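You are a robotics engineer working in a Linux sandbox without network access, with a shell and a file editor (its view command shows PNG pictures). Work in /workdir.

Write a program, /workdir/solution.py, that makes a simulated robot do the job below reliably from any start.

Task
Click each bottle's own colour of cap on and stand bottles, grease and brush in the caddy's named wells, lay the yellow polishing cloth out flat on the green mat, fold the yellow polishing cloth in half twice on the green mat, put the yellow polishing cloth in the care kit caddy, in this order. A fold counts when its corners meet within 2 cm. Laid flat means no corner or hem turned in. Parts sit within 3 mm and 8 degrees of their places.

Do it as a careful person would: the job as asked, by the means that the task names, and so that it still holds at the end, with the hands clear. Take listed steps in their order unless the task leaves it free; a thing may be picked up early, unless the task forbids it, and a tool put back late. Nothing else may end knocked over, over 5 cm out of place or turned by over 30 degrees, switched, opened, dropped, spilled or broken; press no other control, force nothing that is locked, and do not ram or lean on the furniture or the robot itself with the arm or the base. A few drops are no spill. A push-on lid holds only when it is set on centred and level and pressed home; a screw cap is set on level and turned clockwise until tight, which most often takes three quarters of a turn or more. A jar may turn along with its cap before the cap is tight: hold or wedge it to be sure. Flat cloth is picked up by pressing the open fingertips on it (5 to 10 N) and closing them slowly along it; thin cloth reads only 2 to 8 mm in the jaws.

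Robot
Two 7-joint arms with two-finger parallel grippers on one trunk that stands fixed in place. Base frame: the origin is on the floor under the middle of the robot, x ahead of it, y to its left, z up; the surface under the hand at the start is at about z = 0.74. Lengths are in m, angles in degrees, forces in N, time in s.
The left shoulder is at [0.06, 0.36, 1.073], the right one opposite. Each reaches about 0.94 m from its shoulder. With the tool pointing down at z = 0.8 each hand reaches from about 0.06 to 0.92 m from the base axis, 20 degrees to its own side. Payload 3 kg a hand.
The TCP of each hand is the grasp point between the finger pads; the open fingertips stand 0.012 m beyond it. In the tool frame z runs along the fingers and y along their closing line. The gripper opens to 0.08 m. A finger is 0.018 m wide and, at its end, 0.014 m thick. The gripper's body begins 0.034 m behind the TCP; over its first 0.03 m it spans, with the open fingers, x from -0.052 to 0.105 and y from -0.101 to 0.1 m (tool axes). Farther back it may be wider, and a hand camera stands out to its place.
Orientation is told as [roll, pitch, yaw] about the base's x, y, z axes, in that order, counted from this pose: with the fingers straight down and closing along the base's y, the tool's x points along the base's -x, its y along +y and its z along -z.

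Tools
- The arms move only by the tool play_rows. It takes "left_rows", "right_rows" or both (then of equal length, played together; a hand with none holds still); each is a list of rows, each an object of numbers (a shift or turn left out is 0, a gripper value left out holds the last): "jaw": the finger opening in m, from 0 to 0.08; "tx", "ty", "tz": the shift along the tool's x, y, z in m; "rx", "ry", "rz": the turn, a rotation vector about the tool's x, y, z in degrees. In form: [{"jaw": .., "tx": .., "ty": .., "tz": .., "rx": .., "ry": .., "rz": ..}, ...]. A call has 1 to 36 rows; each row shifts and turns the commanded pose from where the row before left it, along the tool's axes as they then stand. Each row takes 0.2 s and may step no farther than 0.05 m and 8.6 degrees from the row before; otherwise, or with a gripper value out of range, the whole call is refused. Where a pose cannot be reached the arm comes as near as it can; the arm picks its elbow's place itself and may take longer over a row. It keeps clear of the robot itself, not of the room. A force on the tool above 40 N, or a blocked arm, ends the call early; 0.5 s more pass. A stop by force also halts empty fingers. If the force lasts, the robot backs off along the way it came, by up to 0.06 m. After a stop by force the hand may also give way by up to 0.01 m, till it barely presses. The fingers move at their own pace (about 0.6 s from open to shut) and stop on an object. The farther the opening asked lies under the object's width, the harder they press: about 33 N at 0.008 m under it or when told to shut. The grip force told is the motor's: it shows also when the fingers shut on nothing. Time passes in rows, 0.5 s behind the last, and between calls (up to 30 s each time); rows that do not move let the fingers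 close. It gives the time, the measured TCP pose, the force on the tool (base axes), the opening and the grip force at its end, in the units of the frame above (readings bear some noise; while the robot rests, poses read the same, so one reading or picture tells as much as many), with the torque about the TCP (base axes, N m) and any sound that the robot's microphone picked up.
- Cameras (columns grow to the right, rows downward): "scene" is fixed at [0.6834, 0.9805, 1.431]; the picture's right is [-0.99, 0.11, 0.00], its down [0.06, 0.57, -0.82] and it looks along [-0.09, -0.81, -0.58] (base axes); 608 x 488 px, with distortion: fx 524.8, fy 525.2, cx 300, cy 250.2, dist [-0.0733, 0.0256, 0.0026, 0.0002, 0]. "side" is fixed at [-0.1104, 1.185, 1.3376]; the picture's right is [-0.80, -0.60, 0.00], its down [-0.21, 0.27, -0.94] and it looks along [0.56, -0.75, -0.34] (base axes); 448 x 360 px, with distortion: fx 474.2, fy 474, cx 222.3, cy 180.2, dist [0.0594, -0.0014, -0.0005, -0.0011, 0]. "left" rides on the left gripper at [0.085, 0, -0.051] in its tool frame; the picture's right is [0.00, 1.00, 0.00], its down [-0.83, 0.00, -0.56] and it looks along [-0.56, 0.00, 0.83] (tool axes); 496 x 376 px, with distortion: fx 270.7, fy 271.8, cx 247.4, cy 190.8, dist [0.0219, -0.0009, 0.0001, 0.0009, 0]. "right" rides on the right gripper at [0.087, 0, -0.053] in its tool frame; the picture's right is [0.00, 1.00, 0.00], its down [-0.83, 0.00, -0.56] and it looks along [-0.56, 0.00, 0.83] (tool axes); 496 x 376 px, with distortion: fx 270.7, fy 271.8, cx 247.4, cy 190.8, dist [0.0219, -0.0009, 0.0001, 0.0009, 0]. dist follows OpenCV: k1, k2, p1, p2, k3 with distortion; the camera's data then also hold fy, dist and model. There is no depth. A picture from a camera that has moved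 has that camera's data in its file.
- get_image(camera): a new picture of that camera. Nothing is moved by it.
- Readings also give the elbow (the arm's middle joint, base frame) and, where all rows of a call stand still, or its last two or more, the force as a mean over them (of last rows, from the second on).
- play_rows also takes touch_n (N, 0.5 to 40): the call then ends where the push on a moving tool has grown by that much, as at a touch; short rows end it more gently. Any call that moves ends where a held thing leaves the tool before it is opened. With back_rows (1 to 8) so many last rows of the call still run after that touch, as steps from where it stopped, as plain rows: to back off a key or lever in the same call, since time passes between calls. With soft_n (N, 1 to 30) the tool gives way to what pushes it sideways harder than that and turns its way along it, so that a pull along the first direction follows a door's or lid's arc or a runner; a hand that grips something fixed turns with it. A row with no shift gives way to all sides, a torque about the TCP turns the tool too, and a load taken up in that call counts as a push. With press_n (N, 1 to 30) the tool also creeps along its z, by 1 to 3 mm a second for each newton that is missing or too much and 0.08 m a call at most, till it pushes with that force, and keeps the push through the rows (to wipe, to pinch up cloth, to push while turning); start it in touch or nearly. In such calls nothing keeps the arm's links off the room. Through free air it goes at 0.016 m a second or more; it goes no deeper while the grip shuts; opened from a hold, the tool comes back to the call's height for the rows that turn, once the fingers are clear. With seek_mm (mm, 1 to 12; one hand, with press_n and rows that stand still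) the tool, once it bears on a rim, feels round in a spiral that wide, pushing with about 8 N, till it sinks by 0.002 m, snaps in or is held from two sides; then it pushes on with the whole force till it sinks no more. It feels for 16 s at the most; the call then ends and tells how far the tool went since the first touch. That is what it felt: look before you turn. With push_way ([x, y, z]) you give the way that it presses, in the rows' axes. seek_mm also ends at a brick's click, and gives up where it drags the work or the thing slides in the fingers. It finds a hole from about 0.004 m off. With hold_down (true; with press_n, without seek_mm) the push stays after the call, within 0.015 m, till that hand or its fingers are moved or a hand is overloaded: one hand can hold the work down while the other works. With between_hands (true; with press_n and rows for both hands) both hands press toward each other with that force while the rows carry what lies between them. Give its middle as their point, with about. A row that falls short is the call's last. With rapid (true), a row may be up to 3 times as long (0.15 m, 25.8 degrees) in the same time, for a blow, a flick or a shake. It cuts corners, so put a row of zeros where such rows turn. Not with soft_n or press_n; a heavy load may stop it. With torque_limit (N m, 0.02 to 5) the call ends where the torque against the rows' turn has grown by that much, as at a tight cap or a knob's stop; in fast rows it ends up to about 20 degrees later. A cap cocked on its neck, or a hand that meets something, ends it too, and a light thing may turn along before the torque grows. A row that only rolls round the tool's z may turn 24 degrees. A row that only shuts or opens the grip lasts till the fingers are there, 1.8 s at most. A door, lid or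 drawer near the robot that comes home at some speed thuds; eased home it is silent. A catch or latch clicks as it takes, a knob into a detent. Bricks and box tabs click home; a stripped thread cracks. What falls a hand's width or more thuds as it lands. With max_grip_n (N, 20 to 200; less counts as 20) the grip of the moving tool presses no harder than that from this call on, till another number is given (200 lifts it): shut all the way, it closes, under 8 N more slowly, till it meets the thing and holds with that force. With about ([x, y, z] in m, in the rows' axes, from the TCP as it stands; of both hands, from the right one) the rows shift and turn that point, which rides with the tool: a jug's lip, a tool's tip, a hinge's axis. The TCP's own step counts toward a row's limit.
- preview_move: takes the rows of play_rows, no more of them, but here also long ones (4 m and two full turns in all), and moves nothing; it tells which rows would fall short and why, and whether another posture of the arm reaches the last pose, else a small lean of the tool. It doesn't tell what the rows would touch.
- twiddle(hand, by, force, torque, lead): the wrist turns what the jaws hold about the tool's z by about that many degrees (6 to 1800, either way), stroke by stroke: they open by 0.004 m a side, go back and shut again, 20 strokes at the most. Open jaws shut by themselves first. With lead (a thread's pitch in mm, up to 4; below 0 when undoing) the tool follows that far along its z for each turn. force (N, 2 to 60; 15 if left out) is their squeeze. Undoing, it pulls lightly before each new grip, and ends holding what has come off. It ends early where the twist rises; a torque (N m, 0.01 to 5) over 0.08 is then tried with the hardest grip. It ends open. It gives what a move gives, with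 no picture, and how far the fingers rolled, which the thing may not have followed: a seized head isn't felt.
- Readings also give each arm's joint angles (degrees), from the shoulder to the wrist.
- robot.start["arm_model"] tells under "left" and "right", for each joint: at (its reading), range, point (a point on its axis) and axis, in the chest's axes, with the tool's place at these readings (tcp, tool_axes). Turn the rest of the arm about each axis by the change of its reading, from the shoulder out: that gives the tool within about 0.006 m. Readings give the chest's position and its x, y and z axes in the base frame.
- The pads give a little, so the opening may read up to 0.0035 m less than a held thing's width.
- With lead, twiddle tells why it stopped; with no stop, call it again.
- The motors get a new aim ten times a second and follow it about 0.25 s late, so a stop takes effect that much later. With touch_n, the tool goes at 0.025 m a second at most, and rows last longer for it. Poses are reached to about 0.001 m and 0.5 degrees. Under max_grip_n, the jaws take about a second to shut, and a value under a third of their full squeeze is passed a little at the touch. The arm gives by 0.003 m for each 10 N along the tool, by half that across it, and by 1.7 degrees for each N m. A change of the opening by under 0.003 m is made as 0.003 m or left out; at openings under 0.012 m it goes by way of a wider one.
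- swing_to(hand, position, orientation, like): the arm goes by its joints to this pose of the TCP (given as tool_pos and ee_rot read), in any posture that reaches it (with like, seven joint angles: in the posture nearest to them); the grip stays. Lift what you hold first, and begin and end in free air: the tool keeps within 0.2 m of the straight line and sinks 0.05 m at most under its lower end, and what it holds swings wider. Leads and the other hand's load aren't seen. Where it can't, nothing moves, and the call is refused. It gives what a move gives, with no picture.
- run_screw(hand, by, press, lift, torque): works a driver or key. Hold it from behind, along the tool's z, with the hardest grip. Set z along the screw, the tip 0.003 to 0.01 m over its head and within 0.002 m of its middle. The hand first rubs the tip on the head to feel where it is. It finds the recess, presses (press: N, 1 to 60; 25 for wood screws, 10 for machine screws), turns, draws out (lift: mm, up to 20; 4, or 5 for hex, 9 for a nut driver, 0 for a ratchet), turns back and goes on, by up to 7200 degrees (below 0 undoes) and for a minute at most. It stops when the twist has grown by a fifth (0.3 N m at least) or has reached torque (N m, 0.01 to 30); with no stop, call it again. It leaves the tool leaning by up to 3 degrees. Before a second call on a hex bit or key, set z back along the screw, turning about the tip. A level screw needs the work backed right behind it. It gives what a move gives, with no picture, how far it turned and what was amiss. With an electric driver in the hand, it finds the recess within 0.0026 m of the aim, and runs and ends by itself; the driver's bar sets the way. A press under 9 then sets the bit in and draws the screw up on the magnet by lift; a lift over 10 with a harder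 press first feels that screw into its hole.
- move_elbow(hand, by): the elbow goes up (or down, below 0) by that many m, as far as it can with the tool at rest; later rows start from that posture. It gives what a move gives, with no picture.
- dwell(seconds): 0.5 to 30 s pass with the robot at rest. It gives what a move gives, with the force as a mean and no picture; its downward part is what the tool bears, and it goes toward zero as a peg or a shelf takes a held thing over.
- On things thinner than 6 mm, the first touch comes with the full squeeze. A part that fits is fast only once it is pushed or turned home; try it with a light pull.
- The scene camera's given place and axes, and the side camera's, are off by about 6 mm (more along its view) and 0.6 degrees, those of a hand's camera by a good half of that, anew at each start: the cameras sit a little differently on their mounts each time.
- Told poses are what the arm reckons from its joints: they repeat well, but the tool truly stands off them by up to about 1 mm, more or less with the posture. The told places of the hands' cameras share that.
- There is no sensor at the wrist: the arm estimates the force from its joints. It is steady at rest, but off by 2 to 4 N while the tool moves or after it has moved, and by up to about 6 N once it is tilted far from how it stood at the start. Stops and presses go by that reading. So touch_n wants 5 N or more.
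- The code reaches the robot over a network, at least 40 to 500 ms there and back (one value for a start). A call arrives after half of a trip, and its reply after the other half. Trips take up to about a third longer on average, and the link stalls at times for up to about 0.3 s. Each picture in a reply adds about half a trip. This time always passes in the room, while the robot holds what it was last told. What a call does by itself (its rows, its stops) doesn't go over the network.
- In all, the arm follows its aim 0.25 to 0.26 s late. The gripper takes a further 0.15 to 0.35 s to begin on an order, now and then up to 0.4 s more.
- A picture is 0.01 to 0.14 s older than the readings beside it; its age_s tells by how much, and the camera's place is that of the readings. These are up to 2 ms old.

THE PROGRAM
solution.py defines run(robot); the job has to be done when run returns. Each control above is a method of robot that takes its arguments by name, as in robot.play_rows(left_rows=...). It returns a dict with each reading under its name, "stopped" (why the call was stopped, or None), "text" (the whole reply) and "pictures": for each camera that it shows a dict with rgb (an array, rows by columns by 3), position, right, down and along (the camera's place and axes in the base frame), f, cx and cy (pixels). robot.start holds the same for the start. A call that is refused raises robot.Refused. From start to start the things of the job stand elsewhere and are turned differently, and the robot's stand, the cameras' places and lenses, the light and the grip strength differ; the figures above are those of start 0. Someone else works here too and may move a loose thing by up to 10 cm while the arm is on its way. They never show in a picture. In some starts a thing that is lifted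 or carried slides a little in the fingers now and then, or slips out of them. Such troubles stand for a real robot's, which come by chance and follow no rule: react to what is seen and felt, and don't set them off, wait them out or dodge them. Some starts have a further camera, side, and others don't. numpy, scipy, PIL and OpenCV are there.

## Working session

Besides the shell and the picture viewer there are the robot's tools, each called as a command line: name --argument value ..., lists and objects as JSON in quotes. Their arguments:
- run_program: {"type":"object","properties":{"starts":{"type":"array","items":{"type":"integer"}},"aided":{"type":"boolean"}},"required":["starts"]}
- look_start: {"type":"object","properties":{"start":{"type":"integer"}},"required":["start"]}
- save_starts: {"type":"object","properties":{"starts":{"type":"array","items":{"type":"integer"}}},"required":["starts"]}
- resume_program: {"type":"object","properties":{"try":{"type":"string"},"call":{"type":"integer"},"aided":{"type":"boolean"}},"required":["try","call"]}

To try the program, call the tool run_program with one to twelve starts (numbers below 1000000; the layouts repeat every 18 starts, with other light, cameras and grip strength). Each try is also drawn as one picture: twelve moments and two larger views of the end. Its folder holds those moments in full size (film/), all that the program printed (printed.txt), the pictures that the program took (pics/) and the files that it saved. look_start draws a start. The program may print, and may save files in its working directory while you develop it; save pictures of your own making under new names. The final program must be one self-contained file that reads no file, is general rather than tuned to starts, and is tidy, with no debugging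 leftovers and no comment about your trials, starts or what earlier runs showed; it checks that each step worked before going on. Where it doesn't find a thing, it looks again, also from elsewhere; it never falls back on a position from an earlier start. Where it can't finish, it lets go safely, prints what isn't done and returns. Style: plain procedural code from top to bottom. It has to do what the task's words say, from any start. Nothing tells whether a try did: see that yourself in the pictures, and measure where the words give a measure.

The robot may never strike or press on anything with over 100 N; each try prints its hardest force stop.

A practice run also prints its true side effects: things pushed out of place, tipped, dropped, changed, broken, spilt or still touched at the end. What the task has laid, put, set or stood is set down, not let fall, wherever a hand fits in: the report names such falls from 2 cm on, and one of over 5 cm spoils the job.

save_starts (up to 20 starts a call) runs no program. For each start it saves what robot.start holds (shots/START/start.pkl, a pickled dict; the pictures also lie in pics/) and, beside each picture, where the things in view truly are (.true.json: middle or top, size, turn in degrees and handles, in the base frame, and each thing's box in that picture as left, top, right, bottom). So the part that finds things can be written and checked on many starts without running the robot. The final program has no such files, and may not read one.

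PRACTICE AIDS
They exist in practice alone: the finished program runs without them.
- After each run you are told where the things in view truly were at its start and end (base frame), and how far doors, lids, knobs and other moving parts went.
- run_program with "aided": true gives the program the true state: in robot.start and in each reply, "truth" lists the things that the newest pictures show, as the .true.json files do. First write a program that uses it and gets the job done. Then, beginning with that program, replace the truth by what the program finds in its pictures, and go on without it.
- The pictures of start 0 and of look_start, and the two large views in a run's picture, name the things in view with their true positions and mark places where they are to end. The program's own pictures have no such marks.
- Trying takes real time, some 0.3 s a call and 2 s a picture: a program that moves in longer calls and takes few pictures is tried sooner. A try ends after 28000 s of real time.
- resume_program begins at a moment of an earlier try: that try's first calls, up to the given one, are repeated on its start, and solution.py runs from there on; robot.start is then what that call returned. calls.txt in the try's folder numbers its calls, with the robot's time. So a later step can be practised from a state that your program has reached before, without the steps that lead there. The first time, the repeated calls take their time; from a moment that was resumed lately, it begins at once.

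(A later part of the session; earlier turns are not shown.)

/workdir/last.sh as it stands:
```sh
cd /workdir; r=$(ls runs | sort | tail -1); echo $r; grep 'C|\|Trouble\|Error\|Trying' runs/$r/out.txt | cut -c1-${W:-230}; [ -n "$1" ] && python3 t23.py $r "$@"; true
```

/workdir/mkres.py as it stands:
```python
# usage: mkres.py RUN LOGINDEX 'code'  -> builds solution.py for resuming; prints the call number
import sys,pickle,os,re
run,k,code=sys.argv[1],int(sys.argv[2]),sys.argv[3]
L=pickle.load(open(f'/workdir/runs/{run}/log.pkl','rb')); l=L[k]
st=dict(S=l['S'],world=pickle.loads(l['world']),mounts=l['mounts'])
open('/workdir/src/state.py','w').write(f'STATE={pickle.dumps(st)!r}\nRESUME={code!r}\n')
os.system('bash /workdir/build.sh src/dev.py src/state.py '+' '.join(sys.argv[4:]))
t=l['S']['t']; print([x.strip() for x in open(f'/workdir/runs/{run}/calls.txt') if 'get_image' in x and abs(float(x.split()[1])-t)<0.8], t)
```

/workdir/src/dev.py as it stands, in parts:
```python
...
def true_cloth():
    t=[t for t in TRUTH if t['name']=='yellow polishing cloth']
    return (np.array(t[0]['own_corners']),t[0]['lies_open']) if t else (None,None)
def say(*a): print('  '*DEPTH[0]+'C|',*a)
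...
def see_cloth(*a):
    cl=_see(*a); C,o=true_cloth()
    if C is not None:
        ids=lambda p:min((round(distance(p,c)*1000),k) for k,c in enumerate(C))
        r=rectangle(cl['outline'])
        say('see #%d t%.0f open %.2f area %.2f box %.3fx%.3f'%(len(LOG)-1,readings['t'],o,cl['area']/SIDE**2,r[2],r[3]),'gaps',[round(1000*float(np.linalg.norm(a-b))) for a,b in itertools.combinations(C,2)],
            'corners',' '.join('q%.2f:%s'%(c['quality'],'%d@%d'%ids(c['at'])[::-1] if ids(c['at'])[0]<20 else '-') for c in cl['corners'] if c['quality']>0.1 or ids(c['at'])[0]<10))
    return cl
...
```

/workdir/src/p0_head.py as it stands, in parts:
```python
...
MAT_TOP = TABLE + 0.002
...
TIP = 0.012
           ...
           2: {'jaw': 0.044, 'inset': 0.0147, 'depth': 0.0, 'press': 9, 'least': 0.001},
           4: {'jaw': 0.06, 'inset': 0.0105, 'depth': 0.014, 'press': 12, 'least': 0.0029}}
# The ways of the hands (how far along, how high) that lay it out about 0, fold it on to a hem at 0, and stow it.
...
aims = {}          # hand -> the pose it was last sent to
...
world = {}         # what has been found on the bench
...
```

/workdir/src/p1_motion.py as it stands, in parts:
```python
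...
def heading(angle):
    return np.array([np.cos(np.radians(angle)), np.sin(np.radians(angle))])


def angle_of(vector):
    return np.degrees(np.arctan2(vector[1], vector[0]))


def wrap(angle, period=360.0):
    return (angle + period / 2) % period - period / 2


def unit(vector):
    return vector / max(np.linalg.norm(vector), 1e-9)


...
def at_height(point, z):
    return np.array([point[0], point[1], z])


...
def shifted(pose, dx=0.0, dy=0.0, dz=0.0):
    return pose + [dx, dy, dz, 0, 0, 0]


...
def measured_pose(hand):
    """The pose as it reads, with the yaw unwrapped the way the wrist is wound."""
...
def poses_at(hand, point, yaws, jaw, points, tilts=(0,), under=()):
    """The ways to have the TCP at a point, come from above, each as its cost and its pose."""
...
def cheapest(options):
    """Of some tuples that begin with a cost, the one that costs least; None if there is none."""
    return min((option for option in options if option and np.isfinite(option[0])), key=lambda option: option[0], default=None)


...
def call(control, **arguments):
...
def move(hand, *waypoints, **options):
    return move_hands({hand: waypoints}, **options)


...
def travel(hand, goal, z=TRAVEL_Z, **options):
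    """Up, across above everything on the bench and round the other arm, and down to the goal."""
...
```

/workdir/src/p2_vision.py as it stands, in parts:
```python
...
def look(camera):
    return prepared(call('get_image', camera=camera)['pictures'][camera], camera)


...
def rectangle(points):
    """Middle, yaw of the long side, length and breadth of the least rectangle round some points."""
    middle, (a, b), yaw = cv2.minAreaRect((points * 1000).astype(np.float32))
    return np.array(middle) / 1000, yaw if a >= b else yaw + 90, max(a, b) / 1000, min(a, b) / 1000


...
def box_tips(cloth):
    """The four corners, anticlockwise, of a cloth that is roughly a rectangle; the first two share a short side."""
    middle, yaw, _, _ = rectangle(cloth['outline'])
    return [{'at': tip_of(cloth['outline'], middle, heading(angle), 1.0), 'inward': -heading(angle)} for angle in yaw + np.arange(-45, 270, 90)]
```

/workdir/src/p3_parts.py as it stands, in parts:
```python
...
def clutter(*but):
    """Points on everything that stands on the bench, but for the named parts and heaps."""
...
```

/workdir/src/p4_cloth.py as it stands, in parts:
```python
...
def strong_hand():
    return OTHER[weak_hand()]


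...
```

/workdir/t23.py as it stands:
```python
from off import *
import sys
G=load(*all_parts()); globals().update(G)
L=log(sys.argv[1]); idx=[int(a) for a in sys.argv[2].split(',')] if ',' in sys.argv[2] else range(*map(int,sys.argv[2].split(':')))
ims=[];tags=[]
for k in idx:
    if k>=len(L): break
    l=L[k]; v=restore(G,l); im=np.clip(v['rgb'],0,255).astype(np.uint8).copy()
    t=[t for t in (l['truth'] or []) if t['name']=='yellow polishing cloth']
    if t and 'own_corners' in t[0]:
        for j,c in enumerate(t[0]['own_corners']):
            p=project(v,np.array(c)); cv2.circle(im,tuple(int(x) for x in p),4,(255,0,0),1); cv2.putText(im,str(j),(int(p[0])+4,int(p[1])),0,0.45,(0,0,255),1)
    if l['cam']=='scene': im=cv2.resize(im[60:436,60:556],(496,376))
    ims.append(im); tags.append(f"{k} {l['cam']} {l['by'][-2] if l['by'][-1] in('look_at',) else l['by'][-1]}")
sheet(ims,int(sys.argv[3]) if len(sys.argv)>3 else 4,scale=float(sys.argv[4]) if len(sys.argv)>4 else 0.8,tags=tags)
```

```bash
cd /workdir && python3 t23.py 043_start1 0,1,2,4 2 1.3
```

```text
(no output)
```

View /workdir/v/a.png

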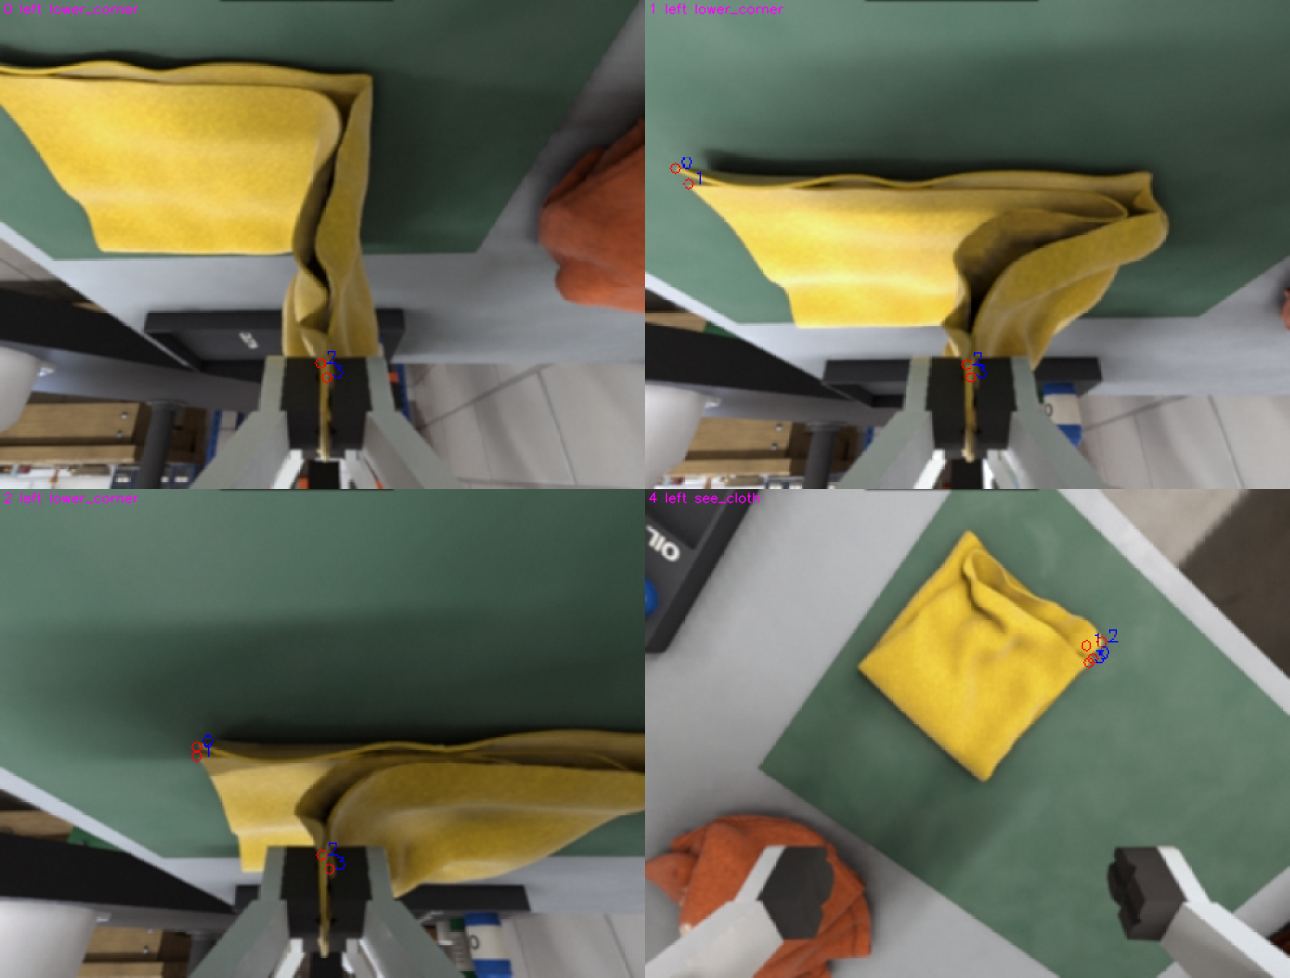

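```bash
cd /workdir && sed -i "s/4: {'jaw': 0.06, 'inset': 0.0105, 'depth': 0.014,/4: {'jaw': 0.06, 'inset': 0.0105, 'depth': 0.002,/" src/p0_head.py && python3 mkres.py 043_start1 4 "stow_cloth(); see_cloth(0.3)"
```

```text
['407 905.1 s get_image'] 904.9
```

resume_program --try "043_start1" --call 407 --aided true

```text
start 1: the program ran to its end; ended at 941 s after 17 calls; force stops 0; side effects: none; picture: runs/044_start1/film.png
truly, at the start (base frame, m): oil bottle middle [0.608, 0.11, 0.784], turned -133.0 degrees; wash bottle middle [0.654, 0.0, 0.789], turned 94.0 degrees; grease tub middle [0.544, 0.149, 0.759], turned -122.0 degrees; chain brush middle [0.477, 0.229, 0.758], turned -60.0 degrees; bottle cap middle [0.408, 0.288, 0.75], turned -146.0 degrees; bottle cap middle [0.438, 0.323, 0.75], turned 42.0 degrees; yellow polishing cloth middle [0.632, -0.114, 0.755], its own corners [[0.617, -0.138, 0.741], [0.556, -0.068, 0.741], [0.617, -0.172, 0.759], [0.7, -0.228, 0.741]], 28% lying open; green mat top [0.709, 0.38, 0.742], turned 135.0 degrees; care kit caddy top [0.377, 0.121, 0.744], turned -135.0 degrees; care kit caddy middle [0.408, 0.09, 0.751], turned -135.0 degrees; orange t-shirt middle [0.799, 0.089, 0.762], its own corners (two of the hem, then the upper outer ends) [[0.818, 0.141, 0.743], [0.8, 0.082, 0.742], [0.732, 0.11, 0.741], [0.911, 0.039, 0.741]], the middle of its top edge [0.792, 0.032, 0.742], 22% lying open
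truly, at the end (base frame, m): oil bottle middle [0.524, 0.071, 0.788], turned -133.0 degrees; wash bottle middle [0.493, 0.039, 0.793], turned 104.0 degrees; grease tub middle [0.46, 0.007, 0.763], turned -92.0 degrees; chain brush middle [0.429, -0.026, 0.762], turned -135.0 degrees; bottle cap middle [0.524, 0.071, 0.826], turned -167.0 degrees; bottle cap middle [0.493, 0.039, 0.836], turned 12.0 degrees; yellow polishing cloth middle [0.367, 0.11, 0.752], its own corners [[0.455, 0.11, 0.745], [0.456, 0.121, 0.747], [0.46, 0.126, 0.745], [0.453, 0.098, 0.747]], 25% lying open; green mat top [0.709, 0.38, 0.742], turned 135.0 degrees; care kit caddy top [0.377, 0.121, 0.744], turned -135.0 degrees; care kit caddy middle [0.408, 0.09, 0.751], turned -135.0 degrees; orange t-shirt middle [0.799, 0.089, 0.762], its own corners (two of the hem, then the upper outer ends) [[0.818, 0.141, 0.743], [0.8, 0.082, 0.742], [0.732, 0.11, 0.741], [0.911, 0.039, 0.741]], the middle of its top edge [0.792, 0.032, 0.742], 22% lying open
```

```bash
cd /workdir && bash last.sh 1:5 4 0.8; python3 t22.py ABCDE 2>&1 | cut -c1-200 | tail -40
```

```text
044_start1
C| stow_cloth
  C| see #1 t910 open 0.26 area 0.28 box 0.156x0.146 gaps [12, 19, 12, 16, 17, 18] corners q0.86:- q0.55:- q0.32:2@8 q0.59:-
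  C| again left #2 moved [2. 0.] true []
  C| pinch #3 l w3.2 
C| see #4 t940 open 0.25 area 0.28 box 0.158x0.147 gaps [11, 17, 12, 7, 23, 29] corners q0.61:- q0.36:2@5 q0.54:- q0.56:-
== A right
Traceback (most recent call last):
  File "/workdir/t22.py", line 19, in <module>
    take_one_corner(see_cloth()); print('  laid',show('left'),show('right'),list(world['pinched']))
                    ~~~~~~~~~^^
  File "sol", line 1165, in see_cloth
TypeError: 'NoneType' object is not subscriptable
```

View /workdir/v/a.png

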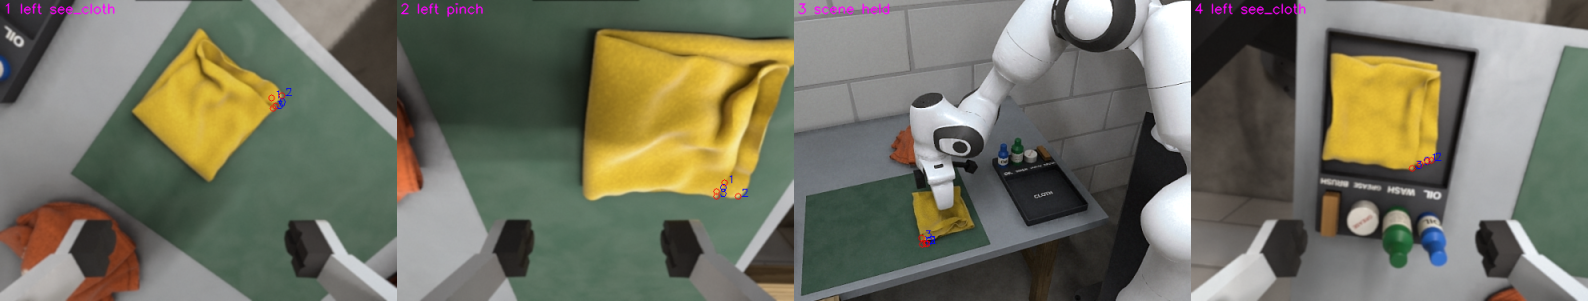

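```bash
cd /workdir && cat >> src/exp2.py <<'E'
def packet(cloth, open_side):
    """corner where the four corners lie, the way to the fold, the way to the first fold"""
    middle, yaw, _, _ = rectangle(cloth['outline'])
    way = heading(world['spine'] + wrap(yaw - world['spine'], 90))
    tip = max(box_tips(cloth), key=lambda t: (t['at'] - middle) @ (open_side - way))
    return tip, way, unit(-2 * tip['inward'] / 2 ** 0.5 + way) * -1
def report(tag):
    look('scene'); C,_=true_cloth(); ax=np.array([heading(world['spine']),heading(world['spine']+90)])
    say(tag,[(1000*np.r_[ax@(c[:2]-C[0,:2]),c[2]-MAT_TOP]).round().astype(int).tolist() for c in C],'gaps',[round(1000*float(np.linalg.norm(a-b))) for a,b in itertools.combinations(C,2)])
def stroke(open_side, back=0.05, aside=0.03, length=0.015, force=5):
    hand = strong_hand(); cloth = see_cloth(0.3); tip, way, inward = packet(cloth, open_side)
    spot = tip['at'] + back * way + aside * inward
    pose = cheapest(poses_at(hand, at_height(spot, MAT_TOP + TIP + 0.005), angle_of(way) + np.array([0, 180]), 0.0, clutter('yellow', 'orange')))[1]
    travel(hand, shifted(pose, dz=0.05), jaw=0.0); report('before')
    move(hand, shifted(pose, dz=0.008), step=0.015)
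    call('play_rows', **{hand + '_rows': [{}] * 6}, press_n=force); aims[hand] = measured_pose(hand); report('pressed %.4f' % (aims[hand][2] - TIP - MAT_TOP))
    move(hand, shifted(aims[hand], *-length * way), step=0.003, press_n=force); report('dragged')
    move(hand, shifted(aims[hand], dz=0.05), step=0.01); report('lifted')
E
python3 mkres.py 043_start1 4 "stroke(heading(world['mat_yaw'])); see_cloth(0.3)" src/exp2.py
```

```text
['407 905.1 s get_image'] 904.9
```

resume_program --try "043_start1" --call 407 --aided true

```text
start 1: the program ran to its end; ended at 921 s after 13 calls; force stops 0; side effects: none; picture: runs/045_start1/film.png
truly, at the start (base frame, m): oil bottle middle [0.608, 0.11, 0.784], turned -133.0 degrees; wash bottle middle [0.654, 0.0, 0.789], turned 94.0 degrees; grease tub middle [0.544, 0.149, 0.759], turned -122.0 degrees; chain brush middle [0.477, 0.229, 0.758], turned -60.0 degrees; bottle cap middle [0.408, 0.288, 0.75], turned -146.0 degrees; bottle cap middle [0.438, 0.323, 0.75], turned 42.0 degrees; yellow polishing cloth middle [0.632, -0.114, 0.755], its own corners [[0.617, -0.138, 0.741], [0.556, -0.068, 0.741], [0.617, -0.172, 0.759], [0.7, -0.228, 0.741]], 28% lying open; green mat top [0.709, 0.38, 0.742], turned 135.0 degrees; care kit caddy top [0.377, 0.121, 0.744], turned -135.0 degrees; care kit caddy middle [0.408, 0.09, 0.751], turned -135.0 degrees; orange t-shirt middle [0.799, 0.089, 0.762], its own corners (two of the hem, then the upper outer ends) [[0.818, 0.141, 0.743], [0.8, 0.082, 0.742], [0.732, 0.11, 0.741], [0.911, 0.039, 0.741]], the middle of its top edge [0.792, 0.032, 0.742], 22% lying open
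truly, at the end (base frame, m): oil bottle middle [0.524, 0.071, 0.788], turned -133.0 degrees; wash bottle middle [0.493, 0.039, 0.793], turned 104.0 degrees; grease tub middle [0.46, 0.007, 0.763], turned -92.0 degrees; chain brush middle [0.429, -0.026, 0.762], turned -135.0 degrees; bottle cap middle [0.524, 0.071, 0.826], turned -167.0 degrees; bottle cap middle [0.493, 0.039, 0.836], turned 12.0 degrees; yellow polishing cloth middle [0.589, 0.323, 0.749], its own corners [[0.592, 0.416, 0.746], [0.581, 0.41, 0.744], [0.577, 0.42, 0.75], [0.595, 0.41, 0.75]], 26% lying open; green mat top [0.709, 0.38, 0.742], turned 135.0 degrees; care kit caddy top [0.377, 0.121, 0.744], turned -135.0 degrees; orange t-shirt middle [0.799, 0.089, 0.762], its own corners (two of the hem, then the upper outer ends) [[0.818, 0.141, 0.743], [0.8, 0.082, 0.742], [0.732, 0.11, 0.741], [0.911, 0.039, 0.741]], the middle of its top edge [0.792, 0.032, 0.742], 22% lying open; care kit caddy middle [0.408, 0.09, 0.751], turned -135.0 degrees
```

```bash
cd /workdir && bash last.sh 0,5 2 1.2
```

```text
045_start1
C| see #0 t906 open 0.26 area 0.28 box 0.156x0.146 gaps [12, 19, 12, 16, 17, 18] corners q0.86:- q0.49:- q0.45:2@7 q0.60:-
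C| before [[0, 0, 3], [-4, -11, 2], [-11, -8, 16], [7, -3, 13]] gaps [12, 19, 12, 16, 17, 18]
C| pressed 0.0071 [[0, 0, 1], [-4, -11, 3], [-11, -8, 16], [7, -3, 13]] gaps [12, 20, 14, 15, 17, 19]
C| dragged [[0, 0, 1], [-3, -12, 3], [-11, -9, 13], [7, -3, 9]] gaps [13, 19, 11, 13, 15, 20]
C| lifted [[0, 0, 4], [-3, -12, 2], [-13, -8, 8], [6, -2, 8]] gaps [13, 16, 8, 12, 15, 21]
C| see #5 t921 open 0.26 area 0.28 box 0.158x0.145 gaps [13, 16, 8, 12, 15, 21] corners q0.86:- q0.45:- q0.40:2@6 q0.57:-
```

View /workdir/v/a.png

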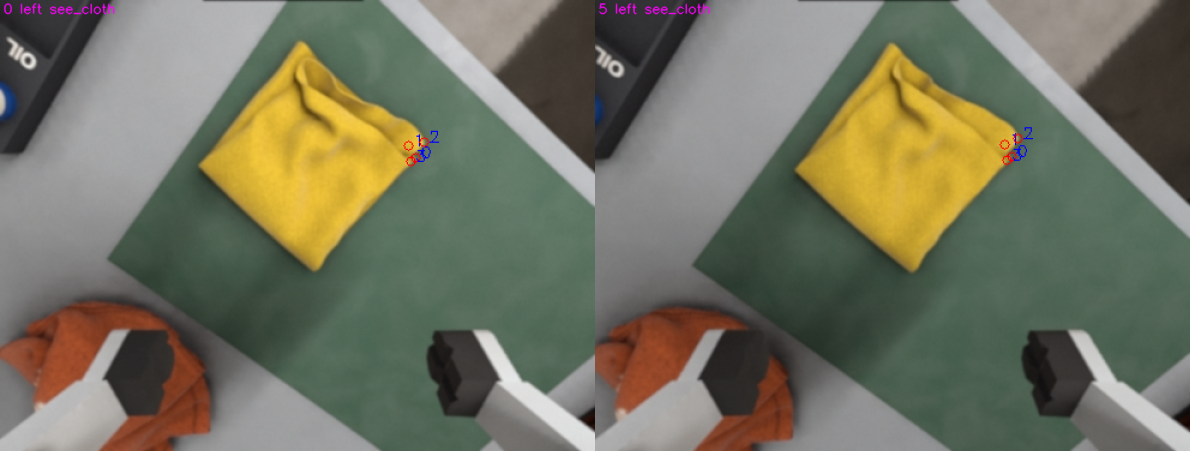

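```bash
cd /workdir; ls; wc -l src/*.py; cat src/p0_head.py
```

```text
004_start8.npy
build.sh
dry.py
e1.py
e2.py
e3.py
e4.py
e5.py
e6.py
last.sh
lib0.py
mkres.py
mont.py
off.py
pics
runs
shots
solution.py
src
src_bak1
src_bak2
start0
t1.py
t10.py
t11.py
t12.py
t13.py
t14.py
t15.py
t16.py
t17.py
t18.py
t19.py
t2.py
t20.py
t21.py
t22.py
t23.py
t24.py
t25.py
t26.py
t3.py
t30.py
t31.py
t32.py
t33.py
t4.py
t5.py
t6.py
t7.py
t8.py
t9.py
v
vis0.py
   103 src/dev.py
   182 src/exp.py
    60 src/exp2.py
    31 src/exp3.py
    83 src/p0_head.py
   318 src/p1_motion.py
   408 src/p2_vision.py
   322 src/p3_parts.py
   460 src/p4_cloth.py
    68 src/p5_run.py
     2 src/state.py
  2037 total
"""Packs a bicycle care kit: caps the bottles, fills the caddy, then spreads, folds and stows the cloth.

A pose is [x, y, z, yaw, lean_x, lean_y]: the TCP, the turn about the fingers, and the level
direction in which the fingers lean, with the lean in degrees as its length.
"""
import itertools

import cv2
import numpy as np
from scipy.optimize import least_squares
from scipy.spatial.transform import Rotation

HANDS = ('left', 'right')
OTHER = {'left': 'right', 'right': 'left'}
TABLE = 0.74
MAT_TOP = TABLE + 0.002
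CLOTH_LEVEL = MAT_TOP + 0.003
TRAVEL_Z, CARRY_Z = TABLE + 0.16, TABLE + 0.22

# The robot: link lengths, and the hand as boxes (x, y and z limits in tool axes).
UPPER_ARM, FOREARM, WRIST_OFFSET, HAND_LENGTH = 0.3266, 0.3928, 0.088, 0.207
REACH = 0.703
TIP = 0.012
FINGERS_DOWN = np.diag([-1.0, 1.0, -1.0])
CAMERA_AT, SIGHT_LINE = np.array([0.086, 0.0, -0.052]), np.array([-0.42, 0.0, 0.907])
HAND_BOXES = np.array([[[-0.035, 0.035], [-0.102, 0.102], [-0.11, -0.034]],
                       [[-0.053, 0.0], [-0.03, 0.03], [-0.11, -0.034]],
                       [[0.0, 0.106], [-0.025, 0.025], [-0.11, -0.036]],
                       [[-0.06, 0.06], [-0.06, 0.06], [-0.28, -0.11]]])

# The things of the job. A label is its u, v and z on the caddy, its length and its breadth.
MAT_SIZE = np.array([0.44, 0.325])
CADDY_SIZE, CADDY_TOP, CADDY_FLOOR = np.array([0.18, 0.268]), TABLE + 0.022, TABLE + 0.004
LABELS = np.array([[0.0697, -0.0529, CADDY_TOP, 0.0238, 0.0106], [0.0251, -0.0529, CADDY_TOP, 0.0374, 0.0093],
                   [-0.0217, -0.0527, CADDY_TOP, 0.0373, 0.0072], [-0.0665, -0.0526, CADDY_TOP, 0.0371, 0.0084],
                   [-0.0006, 0.0452, CADDY_FLOOR, 0.051, 0.011]])
WELLS = {'brush': (-0.0669, -0.0944), 'grease': (-0.0221, -0.0946), 'wash': (0.0248, -0.0948), 'oil': (0.0678, -0.095)}
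TRAY = (0.0, 0.044)
BOTTLES = ('oil', 'wash')
CAP_RADIUS, CAP_HEIGHT = 0.0095, 0.02
CAP_SECTIONS = [(True, [(0.0, CAP_RADIUS), (CAP_HEIGHT, CAP_RADIUS)])]
PARTS = {
    'oil': {'colour': 'blue', 'seat': 0.072, 'sections': [
        (True, [(0.0, 0.0145), (0.027, 0.0145)]), (False, [(0.027, 0.0145), (0.052, 0.0145)]),
        (True, [(0.052, 0.0145), (0.064, 0.0145), (0.072, 0.007)]), (False, [(0.072, 0.006), (0.078, 0.006), (0.088, 0.002)])]},
    'wash': {'colour': 'green', 'seat': 0.082, 'sections': [
        (True, [(0.0, 0.0175), (0.028, 0.0175)]), (False, [(0.028, 0.0175), (0.061, 0.0175)]),
        (True, [(0.061, 0.0175), (0.074, 0.0175), (0.082, 0.007)]), (False, [(0.082, 0.006), (0.088, 0.006), (0.098, 0.002)])]},
    'oil cap': {'colour': 'blue', 'sections': CAP_SECTIONS},
    'wash cap': {'colour': 'green', 'sections': CAP_SECTIONS},
    'brush': {'colour': 'wood', 'sections': [(False, [(0.0, 0.01), (0.02, 0.01)]), (True, [(0.02, 0.01), (0.036, 0.01)])]},
    'grease': {'colour': 'light', 'sections': [(False, [(0.0, 0.02), (0.038, 0.02)]), (True, [(0.038, 0.02)])]}}

# Places to look at on the bench (u, v), and from how far.
LOOKOUTS = ((-0.3, 0.04, 0.38), (-0.29, -0.26, 0.38), (-0.08, -0.05, 0.38), (-0.45, -0.3, 0.3), (-0.45, 0.02, 0.3),
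            (-0.27, -0.15, 0.26), (-0.27, 0.08, 0.26), (-0.27, -0.36, 0.26), (0.05, 0.0, 0.38))
CLOTH_LOOKOUTS = ((-0.42, -0.3), (-0.08, 0.0), (-0.3, 0.0), (0.1, 0.0), (-0.2, -0.3))

# The cloth: its side, and how high a hand hangs it by a corner.
SIDE, HANG = 0.27, 0.38
# How so many layers are pinched: the opening, how far in from the corner and then along the closing line,
# the push, and the least that they read in the jaws.
PINCHES = {1: {'jaw': 0.042, 'inset': 0.0105, 'depth': 0.0, 'press': 8, 'least': 0.001},
           2: {'jaw': 0.044, 'inset': 0.0147, 'depth': 0.0, 'press': 9, 'least': 0.001},
           4: {'jaw': 0.06, 'inset': 0.0105, 'depth': 0.002, 'press': 12, 'least': 0.0029}}
# The ways of the hands (how far along, how high) that lay it out about 0, fold it on to a hem at 0, and stow it.
LAY_PATH = np.array([(-0.165, 0.3), (-0.105, 0.225), (0.1, 0.035), (0.125, TIP + 0.004)])
FOLD_PATH = np.array([(0.18, 0.05), (0.18, 0.15), (0.13, 0.13), (0.08, 0.075), (0.04, 0.045), (0.0, 0.02)])
LANDING = {1: (0.006, 0.018), 2: (0.011, 0.021)}
CROWD = 0.01
STOW_PATH = ((-0.06, 0.2), (-0.06, 0.15), (0.04, 0.05), (0.055, 0.03))

TRIES, SPREAD_TRIES = 5, 12

robot = None
readings = {}      # the newest value of every reading
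aims = {}          # hand -> the pose it was last sent to
mounts = {}        # hand -> correction of its camera's place and turn
world = {}         # what has been found on the bench


class Trouble(Exception):
    """A step did not go as planned; the caller looks again and retries."""
```

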